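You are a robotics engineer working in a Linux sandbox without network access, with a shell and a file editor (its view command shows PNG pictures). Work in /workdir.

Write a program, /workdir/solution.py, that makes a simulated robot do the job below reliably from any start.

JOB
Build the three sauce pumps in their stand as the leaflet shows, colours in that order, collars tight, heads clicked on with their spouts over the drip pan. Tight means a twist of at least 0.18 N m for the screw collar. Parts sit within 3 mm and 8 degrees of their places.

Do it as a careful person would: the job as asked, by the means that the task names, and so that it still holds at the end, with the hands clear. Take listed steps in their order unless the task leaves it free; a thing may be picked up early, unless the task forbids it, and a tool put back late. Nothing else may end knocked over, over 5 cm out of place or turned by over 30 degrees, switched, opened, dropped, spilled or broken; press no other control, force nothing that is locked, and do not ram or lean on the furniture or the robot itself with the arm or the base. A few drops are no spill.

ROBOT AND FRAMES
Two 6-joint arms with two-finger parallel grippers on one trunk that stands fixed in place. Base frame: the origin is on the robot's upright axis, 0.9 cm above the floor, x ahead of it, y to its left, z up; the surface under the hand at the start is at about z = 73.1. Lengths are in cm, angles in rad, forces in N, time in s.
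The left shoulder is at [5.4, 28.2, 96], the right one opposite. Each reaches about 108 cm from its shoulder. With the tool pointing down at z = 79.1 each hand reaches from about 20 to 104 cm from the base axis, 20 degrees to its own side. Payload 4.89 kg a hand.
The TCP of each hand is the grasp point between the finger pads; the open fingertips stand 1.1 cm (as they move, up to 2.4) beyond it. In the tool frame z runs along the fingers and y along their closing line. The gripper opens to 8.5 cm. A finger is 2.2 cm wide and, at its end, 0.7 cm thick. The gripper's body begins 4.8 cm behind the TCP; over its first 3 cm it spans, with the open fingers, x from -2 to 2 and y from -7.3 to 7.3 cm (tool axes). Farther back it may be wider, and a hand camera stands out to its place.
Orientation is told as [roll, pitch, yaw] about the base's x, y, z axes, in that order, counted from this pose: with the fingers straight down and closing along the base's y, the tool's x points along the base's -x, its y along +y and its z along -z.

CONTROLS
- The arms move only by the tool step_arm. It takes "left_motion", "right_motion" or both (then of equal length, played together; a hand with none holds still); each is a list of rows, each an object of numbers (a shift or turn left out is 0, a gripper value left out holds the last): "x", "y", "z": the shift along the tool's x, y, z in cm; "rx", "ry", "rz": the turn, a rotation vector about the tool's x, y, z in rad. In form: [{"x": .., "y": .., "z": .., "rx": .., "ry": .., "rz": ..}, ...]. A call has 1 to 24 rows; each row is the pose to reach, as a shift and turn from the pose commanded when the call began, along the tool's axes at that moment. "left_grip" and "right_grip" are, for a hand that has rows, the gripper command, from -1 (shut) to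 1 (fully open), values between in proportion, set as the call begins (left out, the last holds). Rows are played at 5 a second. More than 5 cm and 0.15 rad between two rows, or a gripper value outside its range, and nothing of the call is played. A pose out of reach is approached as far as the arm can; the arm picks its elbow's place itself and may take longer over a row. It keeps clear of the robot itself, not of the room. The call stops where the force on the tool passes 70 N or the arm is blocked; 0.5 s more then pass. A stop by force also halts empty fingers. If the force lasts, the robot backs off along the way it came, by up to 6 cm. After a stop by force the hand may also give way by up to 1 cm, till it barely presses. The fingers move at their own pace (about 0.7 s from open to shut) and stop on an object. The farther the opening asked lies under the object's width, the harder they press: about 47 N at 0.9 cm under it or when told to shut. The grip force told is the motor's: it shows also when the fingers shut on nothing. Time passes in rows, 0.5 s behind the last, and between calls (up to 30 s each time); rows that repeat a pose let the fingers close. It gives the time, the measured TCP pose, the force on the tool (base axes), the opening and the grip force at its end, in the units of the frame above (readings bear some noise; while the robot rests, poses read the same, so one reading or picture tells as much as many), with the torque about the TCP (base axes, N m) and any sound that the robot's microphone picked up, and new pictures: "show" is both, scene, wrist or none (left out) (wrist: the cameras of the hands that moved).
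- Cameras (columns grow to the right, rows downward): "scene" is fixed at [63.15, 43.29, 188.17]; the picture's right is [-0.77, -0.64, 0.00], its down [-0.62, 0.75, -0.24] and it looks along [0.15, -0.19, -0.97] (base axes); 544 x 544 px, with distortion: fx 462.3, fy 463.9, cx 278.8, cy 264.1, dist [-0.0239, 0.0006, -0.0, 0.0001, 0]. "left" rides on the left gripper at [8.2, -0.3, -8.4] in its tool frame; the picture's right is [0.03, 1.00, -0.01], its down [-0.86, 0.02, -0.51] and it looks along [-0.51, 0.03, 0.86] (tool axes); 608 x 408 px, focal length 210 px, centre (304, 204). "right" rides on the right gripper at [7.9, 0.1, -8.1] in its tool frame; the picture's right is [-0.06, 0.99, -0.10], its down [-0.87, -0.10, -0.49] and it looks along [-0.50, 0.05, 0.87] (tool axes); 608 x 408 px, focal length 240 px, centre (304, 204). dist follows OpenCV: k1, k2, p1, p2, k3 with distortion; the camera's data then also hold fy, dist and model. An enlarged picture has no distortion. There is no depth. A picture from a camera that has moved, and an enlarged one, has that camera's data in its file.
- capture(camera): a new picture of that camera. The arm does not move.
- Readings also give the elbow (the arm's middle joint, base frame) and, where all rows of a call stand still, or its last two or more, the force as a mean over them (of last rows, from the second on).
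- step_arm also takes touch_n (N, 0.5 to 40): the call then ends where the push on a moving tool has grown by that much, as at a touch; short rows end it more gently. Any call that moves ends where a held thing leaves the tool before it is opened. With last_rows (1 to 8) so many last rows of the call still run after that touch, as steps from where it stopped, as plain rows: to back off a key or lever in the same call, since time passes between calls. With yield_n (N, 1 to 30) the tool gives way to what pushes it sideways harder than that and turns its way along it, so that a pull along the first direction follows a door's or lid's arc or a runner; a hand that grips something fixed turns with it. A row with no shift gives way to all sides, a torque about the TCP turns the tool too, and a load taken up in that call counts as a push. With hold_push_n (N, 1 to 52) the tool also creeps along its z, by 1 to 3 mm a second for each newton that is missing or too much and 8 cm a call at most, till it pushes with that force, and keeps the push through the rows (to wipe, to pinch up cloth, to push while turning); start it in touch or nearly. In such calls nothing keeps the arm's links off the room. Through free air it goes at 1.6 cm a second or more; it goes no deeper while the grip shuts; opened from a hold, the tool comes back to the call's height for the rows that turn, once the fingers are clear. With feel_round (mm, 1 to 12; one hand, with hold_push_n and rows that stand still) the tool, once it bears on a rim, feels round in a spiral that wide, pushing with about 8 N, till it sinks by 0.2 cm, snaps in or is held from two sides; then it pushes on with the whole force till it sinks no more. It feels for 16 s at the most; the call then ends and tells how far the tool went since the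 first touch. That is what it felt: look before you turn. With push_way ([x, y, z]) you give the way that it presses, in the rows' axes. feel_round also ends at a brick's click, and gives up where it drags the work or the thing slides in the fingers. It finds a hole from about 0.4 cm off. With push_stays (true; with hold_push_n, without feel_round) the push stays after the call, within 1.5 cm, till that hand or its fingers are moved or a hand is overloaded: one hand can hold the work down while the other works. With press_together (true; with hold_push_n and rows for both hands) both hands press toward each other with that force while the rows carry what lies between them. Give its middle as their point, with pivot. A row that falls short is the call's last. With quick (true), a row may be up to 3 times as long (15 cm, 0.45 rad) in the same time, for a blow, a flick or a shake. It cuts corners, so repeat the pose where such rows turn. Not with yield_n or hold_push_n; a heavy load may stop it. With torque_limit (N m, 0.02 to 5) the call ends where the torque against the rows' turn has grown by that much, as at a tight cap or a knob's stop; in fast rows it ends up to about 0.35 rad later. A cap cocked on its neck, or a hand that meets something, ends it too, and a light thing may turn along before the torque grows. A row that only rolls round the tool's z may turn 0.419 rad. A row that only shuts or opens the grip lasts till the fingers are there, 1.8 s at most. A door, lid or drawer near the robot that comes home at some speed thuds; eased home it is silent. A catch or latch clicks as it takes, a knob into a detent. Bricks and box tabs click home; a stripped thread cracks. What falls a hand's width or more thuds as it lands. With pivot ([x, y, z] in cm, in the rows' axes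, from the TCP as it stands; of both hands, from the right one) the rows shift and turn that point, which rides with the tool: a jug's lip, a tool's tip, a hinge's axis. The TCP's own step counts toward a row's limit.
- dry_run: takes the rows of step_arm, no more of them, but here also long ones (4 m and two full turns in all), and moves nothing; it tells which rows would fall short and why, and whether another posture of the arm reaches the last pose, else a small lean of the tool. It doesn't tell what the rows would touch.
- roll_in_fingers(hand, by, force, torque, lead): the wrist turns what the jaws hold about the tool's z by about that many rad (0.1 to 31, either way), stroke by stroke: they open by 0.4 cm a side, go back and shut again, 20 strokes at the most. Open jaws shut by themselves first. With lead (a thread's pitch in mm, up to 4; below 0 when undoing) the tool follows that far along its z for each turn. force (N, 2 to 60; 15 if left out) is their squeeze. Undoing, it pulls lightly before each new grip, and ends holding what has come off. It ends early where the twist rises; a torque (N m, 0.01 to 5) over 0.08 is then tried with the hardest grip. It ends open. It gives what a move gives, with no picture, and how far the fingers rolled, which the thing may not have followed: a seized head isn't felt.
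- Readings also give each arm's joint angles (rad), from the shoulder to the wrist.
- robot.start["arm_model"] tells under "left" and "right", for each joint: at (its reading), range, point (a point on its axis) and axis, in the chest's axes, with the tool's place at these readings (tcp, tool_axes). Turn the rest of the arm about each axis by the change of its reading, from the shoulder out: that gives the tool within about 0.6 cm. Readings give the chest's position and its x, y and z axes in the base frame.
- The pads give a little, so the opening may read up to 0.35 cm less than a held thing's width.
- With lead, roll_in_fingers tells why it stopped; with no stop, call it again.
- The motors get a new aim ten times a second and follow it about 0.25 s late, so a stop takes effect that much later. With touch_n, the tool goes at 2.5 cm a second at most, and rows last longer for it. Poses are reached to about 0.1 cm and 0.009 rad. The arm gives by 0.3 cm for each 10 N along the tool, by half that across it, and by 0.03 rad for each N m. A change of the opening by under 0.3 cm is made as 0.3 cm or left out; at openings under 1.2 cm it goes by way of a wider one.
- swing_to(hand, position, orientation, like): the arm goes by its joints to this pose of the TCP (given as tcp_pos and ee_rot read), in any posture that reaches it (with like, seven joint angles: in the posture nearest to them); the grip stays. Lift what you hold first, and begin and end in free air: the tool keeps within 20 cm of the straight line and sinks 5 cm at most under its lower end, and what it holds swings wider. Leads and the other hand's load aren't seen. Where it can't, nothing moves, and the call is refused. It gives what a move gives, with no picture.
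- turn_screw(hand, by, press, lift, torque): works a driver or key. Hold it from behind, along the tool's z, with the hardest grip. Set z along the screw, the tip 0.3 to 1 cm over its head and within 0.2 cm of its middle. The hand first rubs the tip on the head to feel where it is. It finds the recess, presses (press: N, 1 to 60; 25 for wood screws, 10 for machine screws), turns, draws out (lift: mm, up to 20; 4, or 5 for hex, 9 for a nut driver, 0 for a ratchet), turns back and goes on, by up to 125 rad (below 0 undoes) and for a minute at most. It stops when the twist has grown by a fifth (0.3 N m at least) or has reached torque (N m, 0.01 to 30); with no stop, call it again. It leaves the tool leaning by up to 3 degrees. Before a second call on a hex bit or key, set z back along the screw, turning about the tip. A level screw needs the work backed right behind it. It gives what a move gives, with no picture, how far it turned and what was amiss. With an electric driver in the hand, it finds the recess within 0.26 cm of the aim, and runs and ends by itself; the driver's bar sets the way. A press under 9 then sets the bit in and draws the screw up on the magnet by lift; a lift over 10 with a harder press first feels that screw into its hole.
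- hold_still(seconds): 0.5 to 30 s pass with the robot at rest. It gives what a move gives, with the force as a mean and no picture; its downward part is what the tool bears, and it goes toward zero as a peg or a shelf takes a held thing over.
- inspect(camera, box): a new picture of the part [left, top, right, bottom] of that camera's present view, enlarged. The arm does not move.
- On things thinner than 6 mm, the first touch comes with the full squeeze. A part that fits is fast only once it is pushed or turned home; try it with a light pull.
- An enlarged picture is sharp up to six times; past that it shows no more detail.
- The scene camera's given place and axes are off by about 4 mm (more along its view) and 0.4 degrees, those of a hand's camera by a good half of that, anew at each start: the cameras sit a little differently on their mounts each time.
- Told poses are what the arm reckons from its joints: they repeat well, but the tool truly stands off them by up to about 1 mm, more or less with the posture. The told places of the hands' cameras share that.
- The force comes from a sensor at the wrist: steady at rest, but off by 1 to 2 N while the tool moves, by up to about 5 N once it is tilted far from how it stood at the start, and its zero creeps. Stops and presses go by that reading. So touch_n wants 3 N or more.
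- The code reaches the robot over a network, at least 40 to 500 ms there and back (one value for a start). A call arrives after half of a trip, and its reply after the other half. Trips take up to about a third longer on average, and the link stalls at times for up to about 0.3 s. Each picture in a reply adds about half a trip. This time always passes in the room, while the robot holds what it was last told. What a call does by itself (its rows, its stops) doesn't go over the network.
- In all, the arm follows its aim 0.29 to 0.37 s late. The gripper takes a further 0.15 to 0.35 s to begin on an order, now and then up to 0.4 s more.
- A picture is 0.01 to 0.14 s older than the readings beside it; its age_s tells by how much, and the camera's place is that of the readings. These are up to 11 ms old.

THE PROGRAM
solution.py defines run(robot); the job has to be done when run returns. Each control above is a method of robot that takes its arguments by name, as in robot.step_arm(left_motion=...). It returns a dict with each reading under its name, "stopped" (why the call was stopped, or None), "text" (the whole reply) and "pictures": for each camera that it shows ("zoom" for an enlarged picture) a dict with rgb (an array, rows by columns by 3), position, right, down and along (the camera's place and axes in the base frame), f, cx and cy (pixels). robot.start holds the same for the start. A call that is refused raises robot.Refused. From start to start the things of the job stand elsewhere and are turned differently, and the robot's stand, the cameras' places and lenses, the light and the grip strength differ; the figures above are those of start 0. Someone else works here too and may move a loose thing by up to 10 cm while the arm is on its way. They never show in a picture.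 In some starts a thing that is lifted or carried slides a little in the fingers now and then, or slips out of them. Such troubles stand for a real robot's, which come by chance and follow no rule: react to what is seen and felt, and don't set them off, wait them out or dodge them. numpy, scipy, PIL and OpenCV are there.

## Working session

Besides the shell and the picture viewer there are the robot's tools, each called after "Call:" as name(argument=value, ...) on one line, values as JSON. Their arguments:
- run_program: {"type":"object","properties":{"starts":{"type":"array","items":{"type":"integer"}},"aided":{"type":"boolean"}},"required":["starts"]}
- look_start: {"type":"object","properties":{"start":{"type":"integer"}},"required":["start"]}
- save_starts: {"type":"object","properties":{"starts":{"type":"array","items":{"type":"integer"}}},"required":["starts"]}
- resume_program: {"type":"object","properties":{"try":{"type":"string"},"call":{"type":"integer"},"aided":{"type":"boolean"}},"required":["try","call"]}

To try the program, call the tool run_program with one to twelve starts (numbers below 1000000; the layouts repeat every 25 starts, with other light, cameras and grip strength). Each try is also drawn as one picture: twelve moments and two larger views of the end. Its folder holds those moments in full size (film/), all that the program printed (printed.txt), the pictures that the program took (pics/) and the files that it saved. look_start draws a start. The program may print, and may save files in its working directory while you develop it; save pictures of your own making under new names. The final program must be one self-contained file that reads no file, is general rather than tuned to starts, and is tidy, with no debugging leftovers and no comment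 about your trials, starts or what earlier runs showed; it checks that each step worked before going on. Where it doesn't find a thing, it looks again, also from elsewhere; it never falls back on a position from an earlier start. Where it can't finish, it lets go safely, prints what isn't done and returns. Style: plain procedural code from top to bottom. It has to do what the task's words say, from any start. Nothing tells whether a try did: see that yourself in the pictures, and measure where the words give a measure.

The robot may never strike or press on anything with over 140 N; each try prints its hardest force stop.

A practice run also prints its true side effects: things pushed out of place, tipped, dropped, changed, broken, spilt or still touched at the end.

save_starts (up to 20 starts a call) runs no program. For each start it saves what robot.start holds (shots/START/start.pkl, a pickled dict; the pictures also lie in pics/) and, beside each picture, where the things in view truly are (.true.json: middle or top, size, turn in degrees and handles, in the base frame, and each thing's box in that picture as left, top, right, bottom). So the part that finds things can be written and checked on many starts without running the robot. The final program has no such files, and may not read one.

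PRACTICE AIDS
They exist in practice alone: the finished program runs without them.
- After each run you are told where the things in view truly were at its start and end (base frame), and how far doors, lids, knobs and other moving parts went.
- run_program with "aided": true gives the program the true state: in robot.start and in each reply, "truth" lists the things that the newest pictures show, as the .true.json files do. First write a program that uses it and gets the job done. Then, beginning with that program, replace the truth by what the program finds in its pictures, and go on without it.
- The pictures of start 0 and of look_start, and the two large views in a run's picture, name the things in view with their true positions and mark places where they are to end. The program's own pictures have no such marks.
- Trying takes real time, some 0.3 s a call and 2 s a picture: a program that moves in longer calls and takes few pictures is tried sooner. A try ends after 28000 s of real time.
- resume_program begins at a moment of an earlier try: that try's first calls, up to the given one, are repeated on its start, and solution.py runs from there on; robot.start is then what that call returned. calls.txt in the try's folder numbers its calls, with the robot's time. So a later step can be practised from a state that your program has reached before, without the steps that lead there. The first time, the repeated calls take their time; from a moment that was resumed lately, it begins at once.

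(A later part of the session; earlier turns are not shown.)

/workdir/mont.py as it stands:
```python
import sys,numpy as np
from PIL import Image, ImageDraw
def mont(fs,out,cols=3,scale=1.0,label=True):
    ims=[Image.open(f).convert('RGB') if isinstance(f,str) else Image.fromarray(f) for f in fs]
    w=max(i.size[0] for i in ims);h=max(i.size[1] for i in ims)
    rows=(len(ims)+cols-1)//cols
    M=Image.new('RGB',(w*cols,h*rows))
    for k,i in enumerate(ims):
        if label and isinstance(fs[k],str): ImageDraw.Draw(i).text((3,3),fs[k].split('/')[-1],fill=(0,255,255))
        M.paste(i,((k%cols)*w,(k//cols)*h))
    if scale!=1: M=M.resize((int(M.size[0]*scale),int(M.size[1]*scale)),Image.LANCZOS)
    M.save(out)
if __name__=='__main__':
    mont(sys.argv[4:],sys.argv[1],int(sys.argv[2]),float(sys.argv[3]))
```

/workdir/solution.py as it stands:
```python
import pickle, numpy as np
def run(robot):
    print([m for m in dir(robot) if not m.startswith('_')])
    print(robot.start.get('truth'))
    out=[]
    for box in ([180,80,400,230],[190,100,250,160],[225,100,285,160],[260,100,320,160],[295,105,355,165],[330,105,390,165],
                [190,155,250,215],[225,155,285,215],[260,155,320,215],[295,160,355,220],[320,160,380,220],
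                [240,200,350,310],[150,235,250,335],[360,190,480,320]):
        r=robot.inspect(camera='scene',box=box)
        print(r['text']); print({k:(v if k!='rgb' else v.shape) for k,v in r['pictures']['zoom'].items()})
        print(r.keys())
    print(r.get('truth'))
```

View /workdir/tmp/a.png

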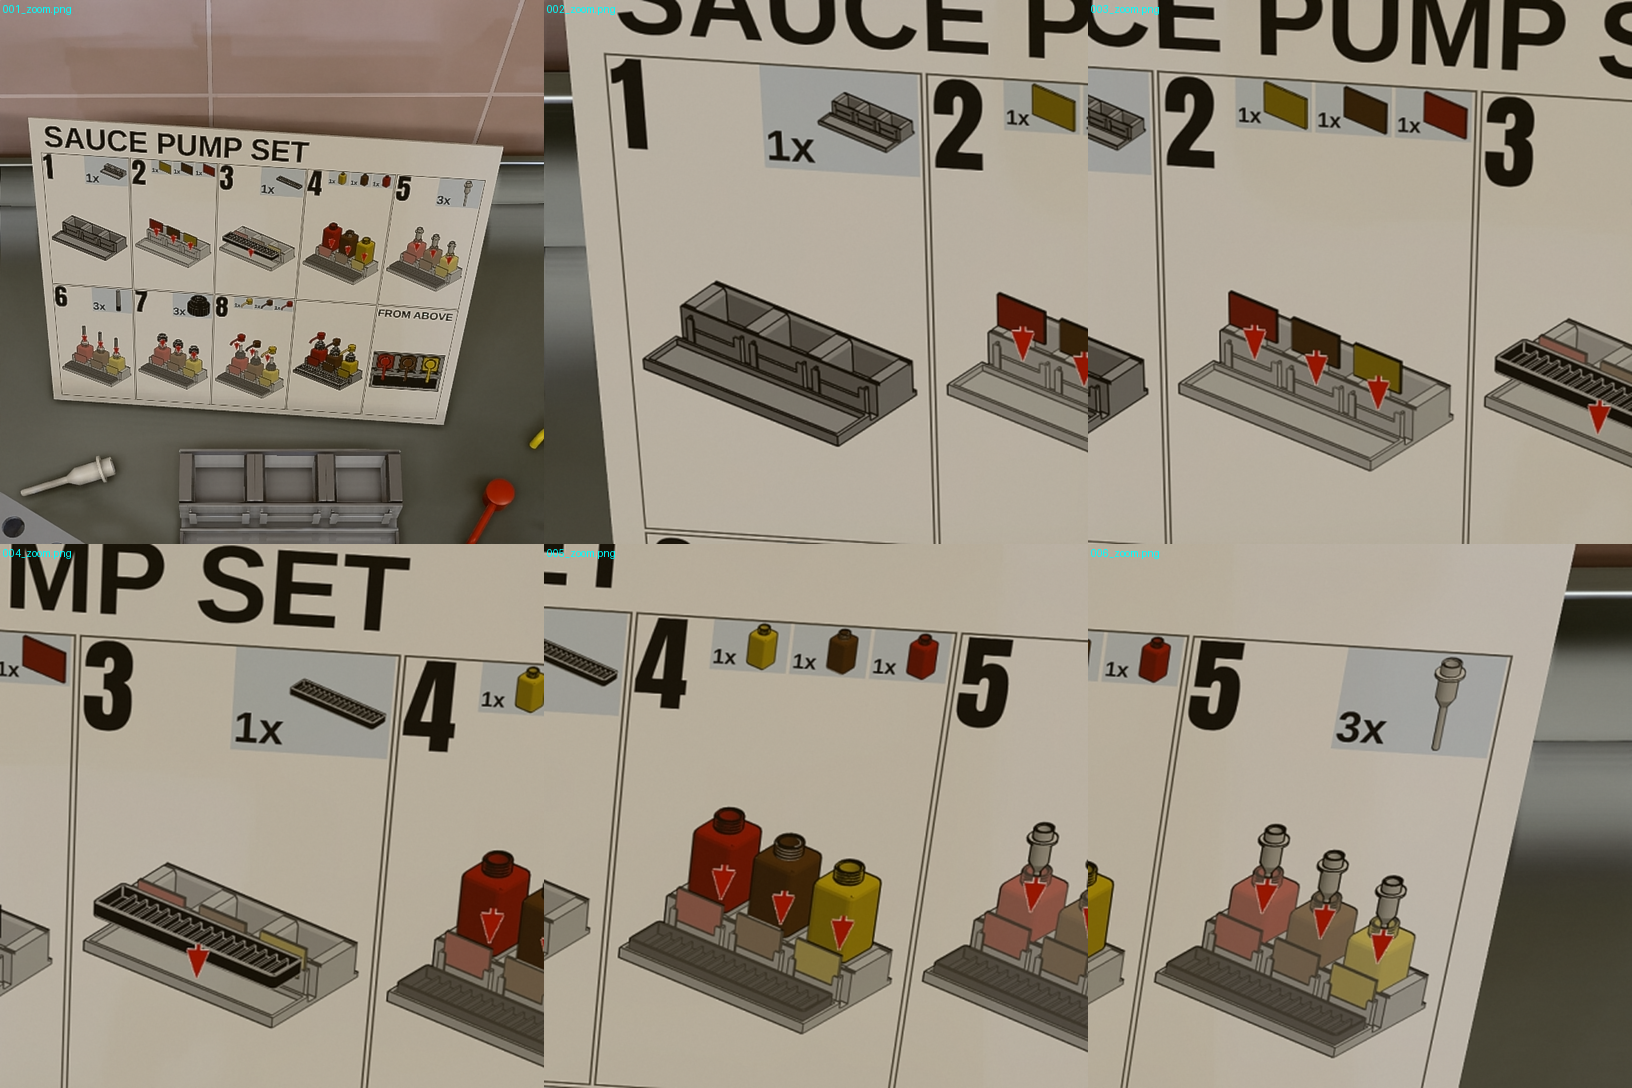

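View /workdir/tmp/b.png

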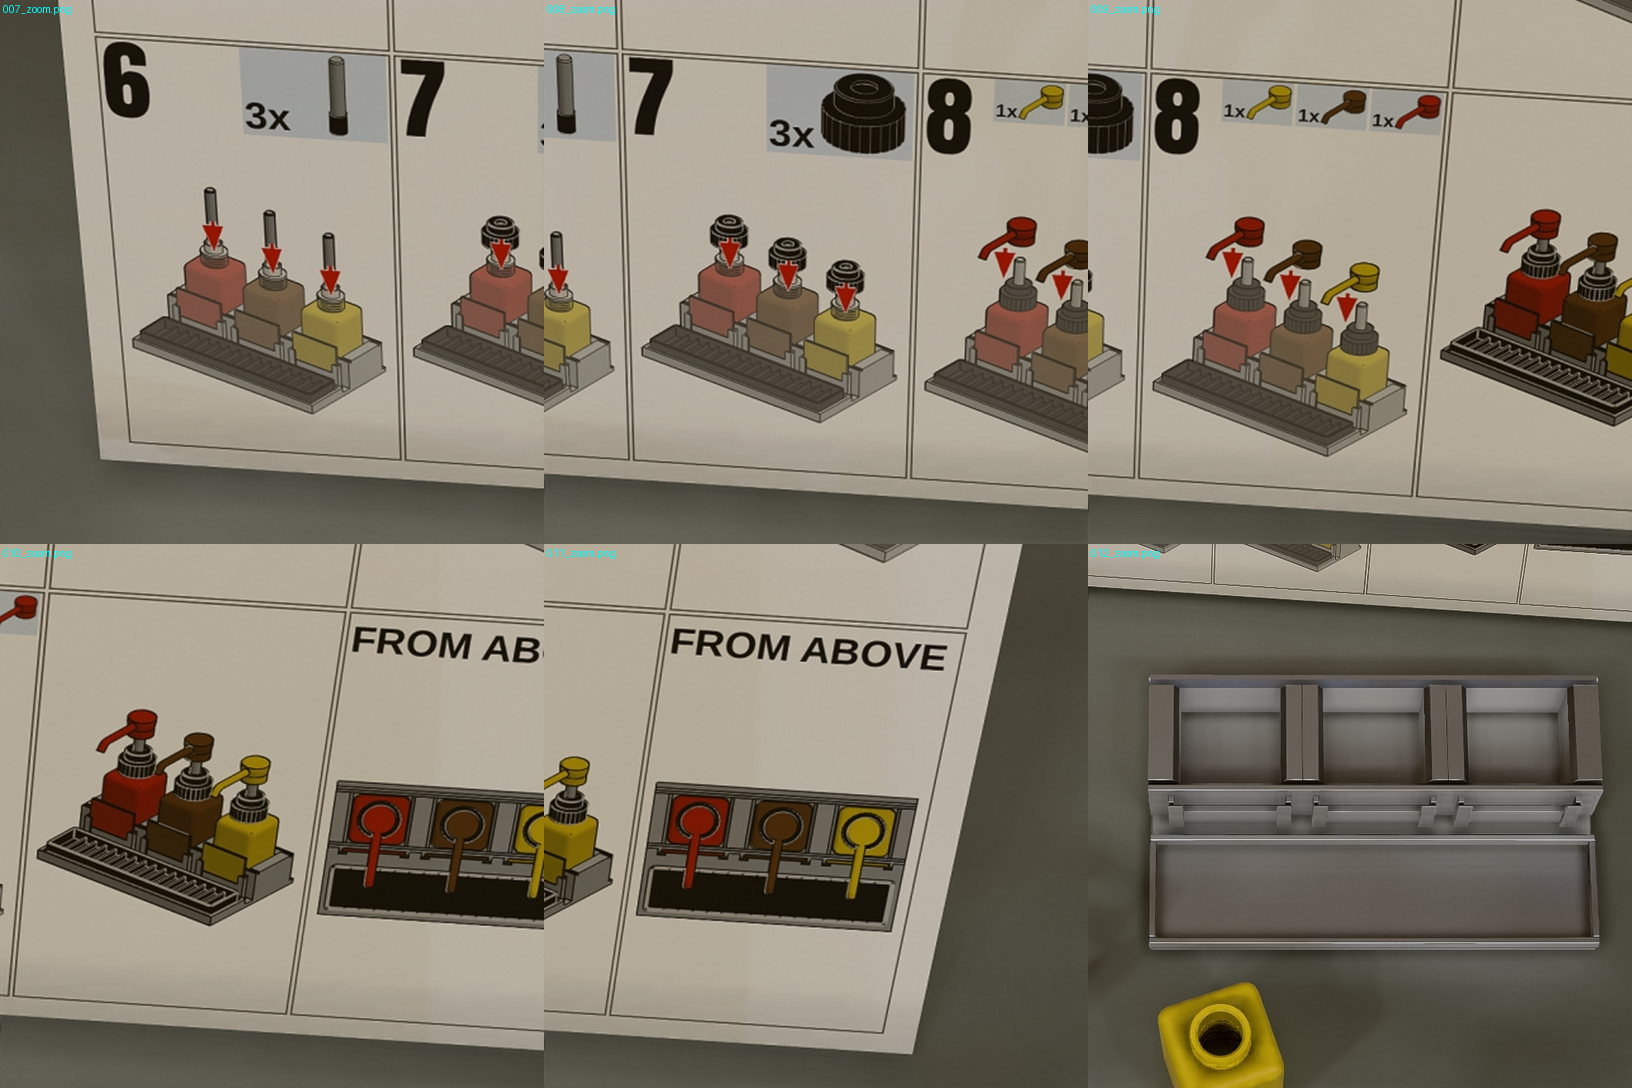

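View /workdir/tmp/c.png

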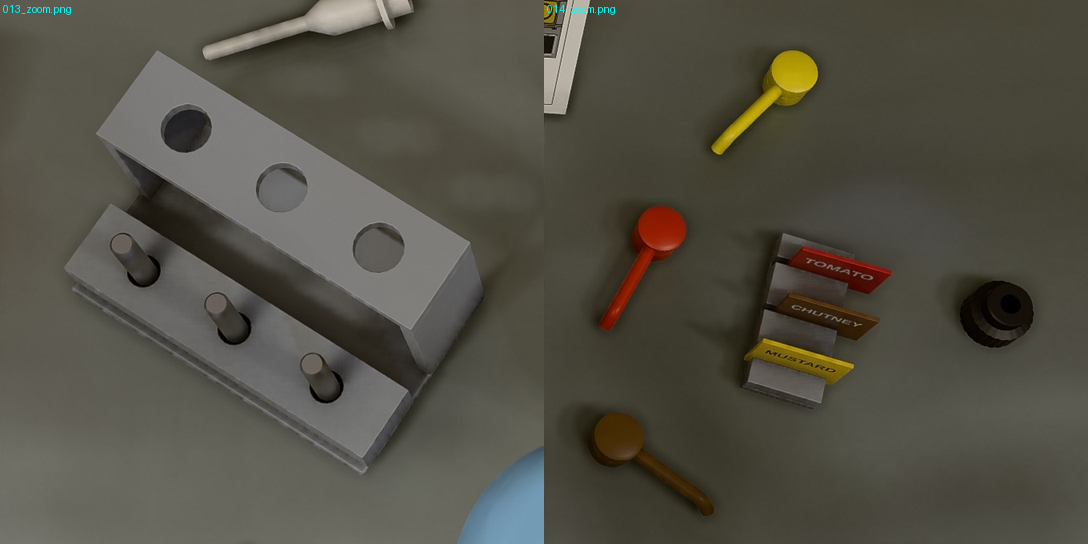

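```bash
cd /workdir; python3 -c "
import json,numpy as np,glob
for i in range(13):
    th={}
    for f in glob.glob(f'shots/{i}/pics/*.true.json'):
        for t in json.load(open(f))['things']: th[(t['name'],tuple(t['centre']))]=t
    print('start',i,len(th))
    by={}
    for t in th.values():
        c=np.array(t['centre']); by.setdefault(t['name'],[]).append('(%.0f,%.0f y%.0f t%d L%.0f R%.0f)'%(c[0],c[1],t['yaw'],t['tilt'],np.hypot(c[0]-6,c[1]-42),np.hypot(c[0]-6,c[1]+42))+(str(t['size'])+str(t['foot_top_z']) if 'stand' in t['name'] else ''))
    for k in sorted(by): print('  ',k,' '.join(by[k]))
"
```

```text
start 0 16
   drip pan (71,24 y-93 t0 L68 R93)
   name plate (96,-13 y-76 t0 L105 R94) (92,-14 y-75 t0 L103 R91) (89,-15 y-75 t0 L101 R87)
   pump barrel (106,49 y92 t84 L101 R135) (80,60 y140 t84 L76 R125) (82,46 y-178 t84 L77 R116)
   pump bottle (74,72 y102 t0 L74 R133) (72,54 y16 t0 L67 R117) (72,41 y-34 t0 L66 R106)
   pump head (91,6 y80 t0 L93 R97)
   pump plunger (94,62 y73 t0 L90 R136) (92,57 y16 t0 L87 R131) (90,52 y37 t0 L84 R126)
   pump stand (90,25 y123 t0 L86 R108)[24.2, 14.7, 4.8][73.1, 77.9]
   screw collar (65,-2 y-111 t0 L73 R71)
start 1 16
   drip pan (64,30 y100 t0 L59 R93)
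   name plate (92,-8 y-107 t0 L99 R92) (88,-7 y-107 t0 L96 R89) (85,-5 y-107 t0 L92 R87)
   pump barrel (72,77 y67 t84 L74 R136) (96,51 y18 t84 L91 R130) (67,57 y20 t84 L63 R116)
   pump bottle (89,72 y-11 t0 L88 R140) (63,77 y34 t0 L67 R132) (77,34 y-161 t0 L72 R104)
   pump head (92,4 y-121 t0 L94 R98)
   pump plunger (83,58 y122 t0 L79 R126) (80,54 y-144 t0 L75 R121) (77,49 y-170 t0 L72 R116)
   pump stand (92,26 y-90 t0 L87 R110)[24.3, 14.8, 4.9][73.1, 78.0]
   screw collar (70,-14 y-81 t0 L85 R70)
start 2 16
   drip pan (71,20 y91 t0 L69 R90)
   name plate (98,-26 y-119 t0 L114 R93) (95,-24 y-119 t0 L111 R91) (92,-23 y-119 t0 L108 R88)
   pump barrel (99,59 y-107 t84 L94 R137) (71,48 y89 t84 L65 R111) (78,40 y-93 t84 L72 R109)
   pump bottle (81,55 y-84 t0 L76 R122) (108,39 y127 t0 L102 R130) (66,37 y175 t0 L60 R100)
   pump head (66,-7 y172 t0 L78 R69)
   pump plunger (89,50 y-81 t0 L83 R124) (89,44 y-17 t0 L83 R120) (88,39 y-123 t0 L82 R116)
   pump stand (93,22 y-94 t0 L89 R108)[23.6, 14.4, 4.7][74.9, 79.6]
   screw collar (74,-21 y-36 t0 L92 R71)
start 3 16
   drip pan (69,18 y-96 t0 L68 R88)
   name plate (86,-18 y-95 t0 L100 R84) (83,-18 y-95 t0 L97 R80) (89,-18 y-95 t0 L103 R87)
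   pump barrel (78,37 y83 t84 L72 R107) (92,31 y158 t84 L87 R113) (102,27 y-86 t84 L97 R118)
   pump bottle (69,54 y157 t0 L64 R115) (79,45 y-39 t0 L73 R114) (68,47 y-14 t0 L62 R108)
   pump head (86,-1 y19 t0 L91 R90)
   pump plunger (90,52 y-119 t0 L84 R126) (90,47 y-101 t0 L84 R123) (90,42 y67 t0 L84 R119)
   pump stand (86,15 y168 t0 L84 R98)[23.6, 14.3, 4.7][75.0, 79.7]
   screw collar (62,12 y-131 t0 L64 R78)
start 4 16
   drip pan (67,24 y-83 t0 L63 R90)
   name plate (88,-14 y-67 t0 L100 R87) (91,-12 y-68 t0 L101 R90) (85,-15 y-67 t0 L98 R84)
   pump barrel (61,58 y-19 t84 L57 R114) (71,59 y173 t84 L67 R120) (75,56 y11 t84 L70 R120)
   pump bottle (69,72 y-87 t0 L70 R130) (61,40 y-90 t0 L55 R98) (69,46 y38 t0 L63 R108)
   pump head (74,-15 y125 t0 L89 R73)
   pump plunger (82,59 y175 t0 L78 R126) (84,54 y-12 t0 L79 R123) (85,49 y-148 t0 L80 R120)
   pump stand (83,28 y105 t0 L78 R104)[23.6, 14.4, 4.7][73.6, 78.3]
   screw collar (85,3 y-158 t0 L88 R91)
start 5 16
   drip pan (78,26 y-85 t0 L74 R99)
   name plate (88,-15 y-126 t0 L100 R86) (91,-17 y-126 t0 L103 R88) (85,-13 y-126 t0 L96 R84)
   pump barrel (81,64 y160 t84 L78 R130) (94,45 y-85 t84 L88 R124) (80,79 y73 t84 L82 R141)
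   pump bottle (73,45 y34 t0 L67 R110) (96,76 y178 t0 L96 R148) (83,53 y-163 t0 L78 R122)
   pump head (68,18 y-164 t0 L67 R86)
   pump plunger (91,62 y4 t0 L88 R135) (91,57 y-24 t0 L86 R130) (90,52 y38 t0 L85 R126)
   pump stand (94,26 y94 t0 L89 R111)[24.4, 14.8, 4.9][73.7, 78.6]
   screw collar (70,-15 y-75 t0 L86 R70)
start 6 16
   drip pan (66,14 y-95 t0 L66 R82)
   name plate (74,-2 y-92 t0 L81 R79) (77,-3 y-92 t0 L84 R81) (71,-2 y-92 t0 L78 R76)
   pump barrel (95,52 y97 t84 L89 R129) (85,71 y170 t84 L84 R138) (90,40 y93 t84 L84 R118)
   pump bottle (66,50 y-110 t0 L61 R110) (74,70 y-174 t0 L73 R131) (67,42 y-3 t0 L61 R104)
   pump head (103,-10 y173 t0 L110 R102)
   pump plunger (80,59 y-89 t0 L76 R125) (80,54 y-28 t0 L75 R121) (80,48 y151 t0 L74 R117)
   pump stand (84,23 y53 t0 L80 R101)[23.7, 14.4, 4.7][74.1, 78.9]
   screw collar (94,3 y-59 t0 L96 R99)
start 7 16
   drip pan (66,17 y-93 t0 L65 R85)
   name plate (95,-12 y-80 t0 L105 R94) (92,-13 y-80 t0 L102 R91) (88,-14 y-80 t0 L100 R87)
   pump barrel (97,54 y-49 t81 L92 R132) (91,64 y-111 t84 L87 R135) (106,47 y60 t84 L100 R134)
   pump bottle (73,56 y-124 t0 L68 R119) (87,71 y4 t0 L86 R139) (84,37 y-66 t0 L78 R111)
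   pump head (76,-11 y-78 t0 L87 R76)
   pump plunger (87,58 y-80 t0 L83 R129) (87,53 y165 t0 L82 R125) (86,47 y23 t0 L81 R120)
   pump stand (87,23 y15 t0 L83 R104)[24.8, 15.1, 5.0][74.9, 79.8]
   screw collar (65,-9 y68 t0 L78 R68)
start 8 16
   drip pan (69,16 y-65 t0 L68 R85)
   name plate (92,-18 y-104 t0 L105 R89) (95,-19 y-104 t0 L108 R92) (89,-17 y-104 t0 L102 R86)
   pump barrel (75,40 y-12 t84 L69 R108) (84,56 y-119 t84 L79 R125) (62,49 y101 t82 L56 R107)
   pump bottle (66,42 y-100 t0 L60 R104) (70,54 y-109 t0 L65 R115) (64,-5 y-87 t0 L75 R69)
   pump head (82,-3 y82 t0 L88 R85)
   pump plunger (90,51 y141 t0 L85 R125) (88,46 y-161 t0 L82 R120) (85,42 y-130 t0 L79 R115)
   pump stand (88,16 y-94 t0 L86 R101)[23.2, 14.1, 4.6][74.6, 79.2]
   screw collar (78,-8 y133 t0 L88 R80)
start 9 16
   drip pan (73,30 y-86 t0 L68 R99)
   name plate (91,-20 y-103 t0 L106 R88) (88,-20 y-104 t0 L103 R85) (94,-22 y-104 t0 L109 R91)
   pump barrel (107,53 y88 t86 L102 R139) (74,68 y102 t84 L73 R130) (88,37 y100 t84 L82 R114)
   pump bottle (76,60 y126 t0 L73 R124) (100,34 y176 t0 L94 R121) (98,65 y-92 t0 L95 R141)
   pump head (74,-17 y-68 t0 L90 R73)
   pump plunger (96,54 y66 t0 L90 R131) (94,49 y-47 t0 L89 R127) (94,44 y116 t0 L88 R122)
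   pump stand (90,18 y-77 t0 L87 R103)[23.5, 14.3, 4.7][74.6, 79.3]
   screw collar (85,1 y-169 t0 L89 R90)
start 10 16
   drip pan (70,18 y88 t0 L68 R88)
   name plate (93,-18 y-95 t0 L105 R90) (89,-18 y-93 t0 L103 R87) (96,-18 y-93 t0 L108 R93)
   pump barrel (70,52 y-24 t84 L65 R114) (99,26 y-121 t84 L94 R115) (81,61 y-8 t84 L78 R128)
   pump bottle (77,38 y67 t0 L71 R107) (66,39 y163 t0 L60 R101) (101,49 y69 t0 L96 R132)
   pump head (77,-12 y-168 t0 L89 R77)
   pump plunger (86,48 y136 t0 L80 R120) (87,43 y122 t0 L81 R117) (88,38 y82 t0 L82 R114)
   pump stand (89,6 y176 t0 L90 R96)[24.0, 14.6, 4.8][73.9, 78.7]
   screw collar (67,-8 y-55 t0 L79 R70)
start 11 16
   drip pan (65,15 y86 t0 L65 R82)
   name plate (92,-25 y-97 t0 L110 R88) (96,-26 y-97 t0 L113 R91) (89,-25 y-98 t0 L107 R85)
   pump barrel (110,42 y-26 t84 L104 R133) (78,26 y-139 t84 L74 R99) (77,58 y68 t84 L73 R122)
   pump bottle (69,65 y96 t0 L67 R124) (65,51 y-149 t0 L59 R110) (67,33 y-127 t0 L62 R96)
   pump head (88,-37 y-55 t0 L114 R82)
   pump plunger (86,46 y-127 t0 L80 R119) (85,41 y143 t0 L79 R114) (84,36 y145 t0 L78 R110)
   pump stand (85,6 y47 t0 L87 R92)[24.0, 14.6, 4.8][73.7, 78.5]
   screw collar (80,-16 y-15 t0 L94 R79)
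start 12 16
   drip pan (68,23 y-88 t0 L65 R90)
   name plate (77,-13 y-112 t0 L90 R76) (80,-13 y-113 t0 L93 R80) (83,-16 y-112 t0 L96 R82)
   pump barrel (81,46 y-178 t84 L75 R116) (62,51 y151 t84 L56 R108) (97,29 y35 t84 L92 R115)
   pump bottle (78,36 y5 t0 L72 R106) (73,51 y-105 t0 L67 R114) (88,36 y-19 t0 L82 R113)
   pump head (104,-19 y5 t0 L115 R101)
   pump plunger (91,57 y92 t0 L87 R131) (89,52 y6 t0 L84 R126) (87,47 y-44 t0 L81 R120)
   pump stand (84,16 y-111 t0 L82 R97)[24.6, 14.9, 4.9][74.3, 79.3]
   screw collar (69,-3 y-159 t0 L77 R74)
```

```bash
cd /workdir; mkdir -p src; cat > src/x_base.py <<'EOF'
import math, pickle, time
import cv2
import numpy as np
from scipy.spatial.transform import Rotation

DOWN = np.diag([-1.0, 1.0, -1.0])
UP = np.array([0.0, 0.0, 1.0])
S = {}

def rot(v): return Rotation.from_rotvec(v).as_matrix()
def rotvec(R): return Rotation.from_matrix(R).as_rotvec()
def rz(a): return rot([0,0,a])
def frame(R=np.eye(3), p=(0,0,0)):
    T=np.eye(4); T[:3,:3]=R; T[:3,3]=p; return T
def inv(T): return frame(T[:3,:3].T, -T[:3,:3].T@T[:3,3])
def note(r):
    for k,v in r.items():
        if k.startswith(('left_','right_')) or k in('clock','truth'): S[k]=v
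    return r
def tool(h):
    return frame(Rotation.from_euler('xyz',S[h+'_ee_rot']).as_matrix()@DOWN, S[h+'_tcp_pos'])
def rows_to(A,B,step=4.5,turn=0.13):
    D=inv(A)@B; v=rotvec(D[:3,:3]); p=D[:3,3]
    n=max(1,math.ceil(np.linalg.norm(p)/step),math.ceil(np.linalg.norm(v)/turn))
    return [dict(zip(('x','y','z','rx','ry','rz'),map(float,np.r_[p,v]*k/n))) for k in range(1,n+1)]
def move(robot,h,T,step=4.5,turn=0.13,grip=None,hold=0,verbose=False,**kw):
    while True:
        rows=rows_to(tool(h),T,step,turn); rows+= [rows[-1]]*hold
        a={h+'_motion':rows[:24]}
        if grip is not None: a[h+'_grip']=float(np.clip(grip/4.25-1,-1,1))
        r=note(robot.step_arm(**a,**kw))
        if len(rows)<=24 or r['stopped']: break
    E=inv(T)@tool(h)
    print('move',h,'t',r['clock'],'pos',S[h+'_tcp_pos'],'err',np.round(tool(h)[:3,3]-T[:3,3],2),np.round(rotvec(E[:3,:3]),3),'F',S[h+'_contact_force'],'M',S[h+'_ft_torque'],'w',S[h+'_grip_width'],S[h+'_finger_force'],'stopped',r['stopped'])
    extra={k:v for k,v in r.items() if not k.startswith(('left_','right_','chest')) and k not in('clock','truth','text','pictures','stopped')}
    if extra: print('   extra',extra)
    if verbose: print(r['text'])
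    return r
def project(pic,P):
    Q=np.asarray(P,float)-pic['position']
    z=Q@pic['along']
    return np.stack([pic['cx']+pic['f']*(Q@pic['right'])/z, pic['cy']+pic.get('fy',pic['f'])*(Q@pic['down'])/z],-1), z
def camframe(pic): return frame(np.stack([pic['right'],pic['down'],pic['along']],1),pic['position'])
def init(robot):
    note(robot.start); S['pics']=[]
    for h in('left','right'):
        p=robot.start['pictures'][h] if h in robot.start.get('pictures',{}) else robot.capture(camera=h)['pictures'][h]
        S[h+'cam']=inv(tool(h))@camframe(p); S[h+'f']=p['f']
    S['scene']=robot.start['pictures']['scene'] if 'scene' in robot.start.get('pictures',{}) else robot.capture(camera='scene')['pictures']['scene']
def zoom(robot,h,P,rad,tag=''):
    if h=='scene': pic=S['scene']; W,H=544,544
    else:
        C=tool(h)@S[h+'cam']; W,H=608,408
        pic=dict(position=C[:3,3],right=C[:3,0],down=C[:3,1],along=C[:3,2],f=S[h+'f'],cx=304,cy=204)
    (u,v),z=project(pic,P); r=min(pic['f']*rad/z,H/2); rw=r*W/H
    u=np.clip(u,rw,W-rw); v=np.clip(v,r,H-r)
    rep=robot.inspect(camera=h,box=[int(u-rw),int(v-r),int(u+rw),int(v+r)])
    z=rep['pictures']['zoom']; z['tag']=tag; z['hand']=h; z['truth']=rep.get('truth')
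    if h!='scene': z['tool']=tool(h); z['w']=S[h+'_grip_width']
    S['pics'].append(z)
    return z
def view(robot,h,P,dist,yaw,tilt,rad,tag='',off=0.4):
    R=rz(yaw)@rot([0,-tilt,0])@DOWN
    q=S[h+'cam'][:3,3]+dist*np.array([-math.sin(off),0,math.cos(off)])
    move(robot,h,frame(R,np.asarray(P)-R@q),hold=1)
    return zoom(robot,h,P,rad,tag)
def truth(robot,name): return [t for t in robot.start['truth'] if name in t['name']]
def save(): pickle.dump(S['pics'],open('pics.pkl','wb'))
EOF
cat > src/x1.py <<'EOF'
def run(robot):
    init(robot)
    t0=time.time()
    h='left'
    st=np.array(truth(robot,'stand')[0]['centre'])
    T=tool(h); T[2,3]=105; move(robot,h,T,verbose=True)
    for yaw,tilt in((0,0),(0,0.5),(0.9,0.3),(1.57,0),(2.4,0),(2.8,-0.1),(0,-0.2),(-0.9,0.3),(-1.57,0),(-2.4,0.)):
        view(robot,h,st,28,yaw,tilt,11 if abs(math.sin(yaw))<.5 else 14,'stand')
        if (yaw,tilt) in((0,0),(0.9,0.3),(1.57,0),(2.8,-0.1),(0,0.5)):
            zoom(robot,h,st+[-1,0,0],4,'stand_mid'); zoom(robot,h,st+[-1,8,0],4.5,'stand_end')
    view(robot,h,st,32,0,0,14,'stand')
    for name,k,rad in(('bottle',0,7),('barrel',2,6),('plunger',1,10),('pan',0,10)):
        P=np.array(truth(robot,name)[k]['centre'])
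        for yaw,tilt in((0,0),(0,0.5),(1.2,0.4),(-1.2,0.4)):
            view(robot,h,P,33,yaw,tilt,rad,name)
            if name=='plunger': zoom(robot,h,P+[0,0,1],4,'plunger1')
            if name=='bottle': zoom(robot,h,P+[0,0,4],3.5,'neck')
        T=tool(h); T[2,3]=103; move(robot,h,frame(DOWN,T[:3,3]))
    move(robot,h,frame(DOWN,[55,50,105]))
    h='right'
    for name,k,rad in(('plate',1,6),('collar',0,3.5),('head',0,5.5)):
        P=np.array(truth(robot,name)[k]['centre'])
        for yaw,tilt in((0,0),(0,0.6),(1.2,0.4),(2.6,0.2),(0,0.2),(-1.2,0.4)):
            view(robot,h,P,26,yaw,tilt,rad,name)
        T=tool(h); T[2,3]=100; move(robot,h,frame(DOWN,T[:3,3]))
    print(time.time()-t0)
    save()
EOF
cat src/x_base.py src/x1.py > solution.py
```

```text
(no output)
```

Call:
run_program(starts=[4], aided=true)

```text
start 4: the program ran to its end; ended at 152 s after 117 calls; force stops 0; side effects: none; picture: runs/003_start4/film.png
truly, at the start (base frame, cm): pump stand middle [83.1, 28.3, 76.0], turned 105.0 degrees; pump bottle middle [69.3, 71.6, 78.8], turned -87.0 degrees; pump barrel middle [60.7, 57.8, 74.5], turned -19.0 degrees; pump plunger middle [82.5, 58.6, 77.6], turned 175.0 degrees; name plate middle [88.5, -14.0, 76.1], turned -67.0 degrees; pump bottle middle [61.0, 39.6, 78.8], turned -90.0 degrees; pump barrel middle [71.0, 59.2, 74.5], turned 173.0 degrees; pump plunger middle [83.9, 53.6, 77.6], turned -12.0 degrees; name plate middle [91.1, -11.8, 76.1], turned -68.0 degrees; pump bottle middle [69.2, 45.8, 78.8], turned 38.0 degrees; pump barrel middle [74.7, 56.0, 74.5], turned 11.0 degrees; pump plunger middle [85.3, 48.6, 77.6], turned -148.0 degrees; name plate middle [85.4, -15.2, 76.1], turned -67.0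 degrees; drip pan middle [66.6, 24.4, 74.5], turned -83.0 degrees; screw collar middle [84.9, 3.3, 75.1], turned -158.0 degrees; pump head middle [74.0, -15.1, 74.9], turned 125.0 degrees
truly, at the end (base frame, cm): pump stand middle [83.1, 28.3, 76.0], turned 105.0 degrees; pump bottle middle [69.3, 71.6, 78.8], turned -87.0 degrees; pump barrel middle [60.7, 57.8, 74.5], turned -19.0 degrees; pump plunger middle [82.5, 58.6, 77.6], turned 175.0 degrees; name plate middle [88.5, -14.0, 76.1], turned -67.0 degrees; pump bottle middle [61.0, 39.6, 78.8], turned -90.0 degrees; pump barrel middle [71.0, 59.2, 74.5], turned 173.0 degrees; pump plunger middle [83.9, 53.6, 77.6], turned -12.0 degrees; name plate middle [91.1, -11.8, 76.1], turned -68.0 degrees; pump bottle middle [69.2, 45.8, 78.8], turned 38.0 degrees; pump barrel middle [74.7, 56.0, 74.5], turned 11.0 degrees; pump plunger middle [85.3, 48.6, 77.6], turned -148.0 degrees; name plate middle [85.4, -15.2, 76.1], turned -67.0 degrees; drip pan middle [66.6, 24.4, 74.5], turned -83.0 degrees; screw collar middle [84.9, 3.3, 75.1], turned -158.0 degrees; pump head middle [74.0, -15.1, 74.9], turned 125.0 degrees
ints allow a turn about the tool's z of": [2.618, -3.316]}
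move right t 129.3 pos [80.94, 9.19, 88.95] err [-0.6  -1.85  0.32] [-0.084  0.044 -0.258] F [1.0, 0.7, -1.6] M [-0.16, 0.08, -0.01] w 8.52 0.0 stopped None
   extra {'right hand out of reach, approached as far as the arm can': 'row 8 (row 8: joint 3 at its end (1 is at the shoulder); short by 0.3 cm and 0.035 rad)', "right joints allow a turn about the tool's z of": [1.571, -4.538]}
move right t 131.1 pos [80.78, 8.99, 95.12] err [-0.16 -0.2  -4.88] [ 0.077 -0.144  0.401] F [0.9, 0.1, -0.5] M [-0.01, 0.1, -0.01] w 8.52 0.1 stopped None
   extra {'right hand out of reach, approached as far as the arm can': 'row 5 (row 5: joint 3 at its end (1 is at the shoulder); short by 0.8 cm and 0.07 rad)', "right joints allow a turn about the tool's z of": [2.094, -3.84]}
move right t 133.4 pos [71.44, -15.36, 90.6] err [-0.07  0.07 -0.05] [ 0.    -0.002  0.002] F [0.6, -0.6, -0.1] M [0.09, 0.1, -0.01] w 8.52 0.0 stopped None
   extra {"right joints allow a turn about the tool's z of": [2.793, -3.142]}
move right t 135.3 pos [63.04, -15.43, 86.51] err [-0.01 -0.    0.02] [-0.002  0.001  0.   ] F [1.4, -0.1, -1.8] M [0.03, 0.02, 0.06] w 8.52 0.1 stopped None
   extra {"right joints allow a turn about the tool's z of": [2.793, -3.142]}
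move right t 138.3 pos [71.24, -23.08, 88.47] err [-0.01 -0.    0.04] [0.001 0.002 0.002] F [-0.7, -0.4, 0.8] M [0.02, -0.05, -0.06] w 8.52 0.0 stopped None
   extra {"right joints allow a turn about the tool's z of": [4.189, -1.745]}
move right t 141.5 pos [78.97, -17.71, 89.79] err [ 0.02 -0.02 -0.05] [ 0.    -0.001  0.001] F [-0.1, -0.3, 1.2] M [0.05, -0.03, -0.03] w 8.52 0.1 stopped None
   extra {"right joints allow a turn about the tool's z of": [5.411, -0.524]}
move right t 146.5 pos [68.45, -15.47, 89.87] err [ 0.02 -0.04  0.03] [-0.002 -0.006 -0.   ] F [0.6, -0.2, -1.2] M [0.04, 0.04, 0.02] w 8.52 0.2 stopped None
   extra {"right joints allow a turn about the tool's z of": [2.793, -3.142]}
move right t 149.5 pos [70.54, -7.28, 88.41] err [-0.1   0.08 -0.02] [ 0.005 -0.    -0.004] F [1.5, 0.1, -1.2] M [-0.07, 0.15, -0.02] w 8.52 0.0 stopped None
   extra {"right joints allow a turn about the tool's z of": [1.396, -4.712]}
move right t 152.3 pos [70.55, -7.36, 100.01] err [ 0.01 -0.08  0.01] [-0.002 -0.005 -0.004] F [0.1, -0.3, -0.2] M [0.06, 0.03, 0.0] w 8.52 0.1 stopped None
   extra {"right joints allow a turn about the tool's z of": [2.618, -3.316]}
121.76827955245972
```

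```bash
cd /workdir; head -40 runs/003_start4/printed.txt | cut -c1-260; ls runs/003_start4; P=runs/003_start4/pics; F=($P/*zoom.png); echo ${#F[@]}; python3 mont.py tmp/a.png 3 1 ${F[@]:0:12};  python3 mont.py tmp/b.png 3 1 ${F[@]:12:9}
```

```text
move left t 1.3 pos [67.65, 27.87, 105.01] err [-0.03 -0.01  0.01] [0. 0. 0.] F [0.0, -0.3, -0.9] M [0.04, 0.01, -0.01] w 8.52 0.2 stopped None
   extra {"left joints allow a turn about the tool's z of": [2.967, -2.967]}
clock: 1.3
left_tcp_pos: [67.65, 27.87, 105.01]
left_ee_rot: [0.0, 0.0, 0.0]
left_contact_force: [0.0, -0.3, -0.9]
left_ft_torque: [0.04, 0.01, -0.01]
left_grip_width: 8.52
left_finger_force: 0.2
left_joint angles: [0.012, 0.318, 0.0, 1.436, 1.754, 1.571, 0.012]
left_elbow: [19.29, 41.11, 136.4]
right_tcp_pos: [60.62, -27.38, 102.52]
right_ee_rot: [0.0, 0.0, 0.0]
right_contact_force: [0.1, 0.0, -0.2]
right_ft_torque: [0.01, 0.01, 0.01]
right_grip_width: 8.52
right_finger_force: 0.0
right_joint angles: [0.023, 0.173, 0.0, 1.684, 1.859, 1.571, 0.023]
right_elbow: [13.32, -41.09, 137.91]
left joints allow a turn about the tool's z of: [2.967, -2.967]
chest position: [-0.01, 0.02, 96.01]
chest axes: [[1.0, 0.0, 0.0], [0.0, 1.0, 0.0], [0.0, 0.0, 1.0]]
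move left t 3.0 pos [79.95, 28.85, 93.74] err [ 0.03 -0.01 -0.01] [0.    0.001 0.   ] F [-0.1, -0.2, 0.6] M [0.02, -0.02, 0.01] w 8.52 0.0 stopped None
   extra {"left joints allow a turn about the tool's z of": [2.967, -2.967]}
move left t 4.9 pos [71.74, 28.88, 90.0] err [-0.06  0.02 -0.05] [-0.003 -0.002  0.002] F [-0.2, 0.1, 0.4] M [0.01, 0.0, -0.02] w 8.52 0.1 stopped None
   extra {"left joints allow a turn about the tool's z of": [2.967, -2.967]}
move left t 7.7 pos [77.55, 22.19, 92.09] err [0.04 0.03 0.07] [-0.001  0.003  0.005] F [0.9, 1.0, -0.7] M [-0.09, 0.12, -0.01] w 8.52 0.0 stopped None
   extra {"left joints allow a turn about the tool's z of": [4.014, -1.92]}
move left t 10.0 pos [82.5, 25.07, 93.74] err [-0.04 -0.05 -0.01] [ 0.     0.005 -0.004] F [-0.4, -0.3, -0.4] M [0.04, -0.06, -0.01] w 8.52 0.0 stopped None
   extra {"left joints allow a turn about the tool's z of": [4.538, -1.396]}
move left t 12.7 pos [85.06, 25.8, 93.7] err [-0.01  0.06 -0.05] [ 0.001 -0.    -0.002] F [-0.1, -0.4, -0.1] M [0.05, -0.02, 0.0] w 8.52 0.0 stopped None
   extra {"left joints allow a turn about the tool's z of": [5.411, -0.524]}
move left t 14.5 pos [84.23, 27.29, 94.07] err [ 0.   -0.01  0.09] [ 0.004  0.003 -0.   ] F [0.0, -0.6, -0.4] M [0.1, -0.01, 0.01] w 8.52 0.1 stopped None
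   extra {"left joints allow a turn about the tool's z of": [5.76, -0.175]}
move left t 20.1 pos [83.5, 28.88, 93.99] err [-0.01  0.02 -0.04] [0.002 0.002 0.003] F [0.0, 0.0, -0.2] M [0.0, -0.01, 0.01] w 8.52 0.0 stopped None
   extra {"left joints allow a turn about the tool's z of": [2.967, -2.967]}
move left t 22.7 pos [78.44, 35.13, 92.08] err [ 0.05 -0.01  0.06] [-0.001 -0.     0.002] F [-0.8, -1.1, 0.0] M [0.14, -0.11, 0.06] w 8.52 0.0 stopped None
   extra {"left joints allow a turn about the tool's z of": [1.92, -4.014]}
move left t 24.8 pos [83.7, 31.5, 93.75] err [0.04 0.02 0.  ] [ 0.005 -0.002  0.002] F [0.3, 0.2, -0.1] M [-0.03, 0.05, 0.0] w 8.52 0.1 stopped None
   extra {"left joints allow a turn about the tool's z of": [1.396, -4.538]}
calls.txt
film
film.png
pics
pics.pkl
printed.txt
solution.py
63
```

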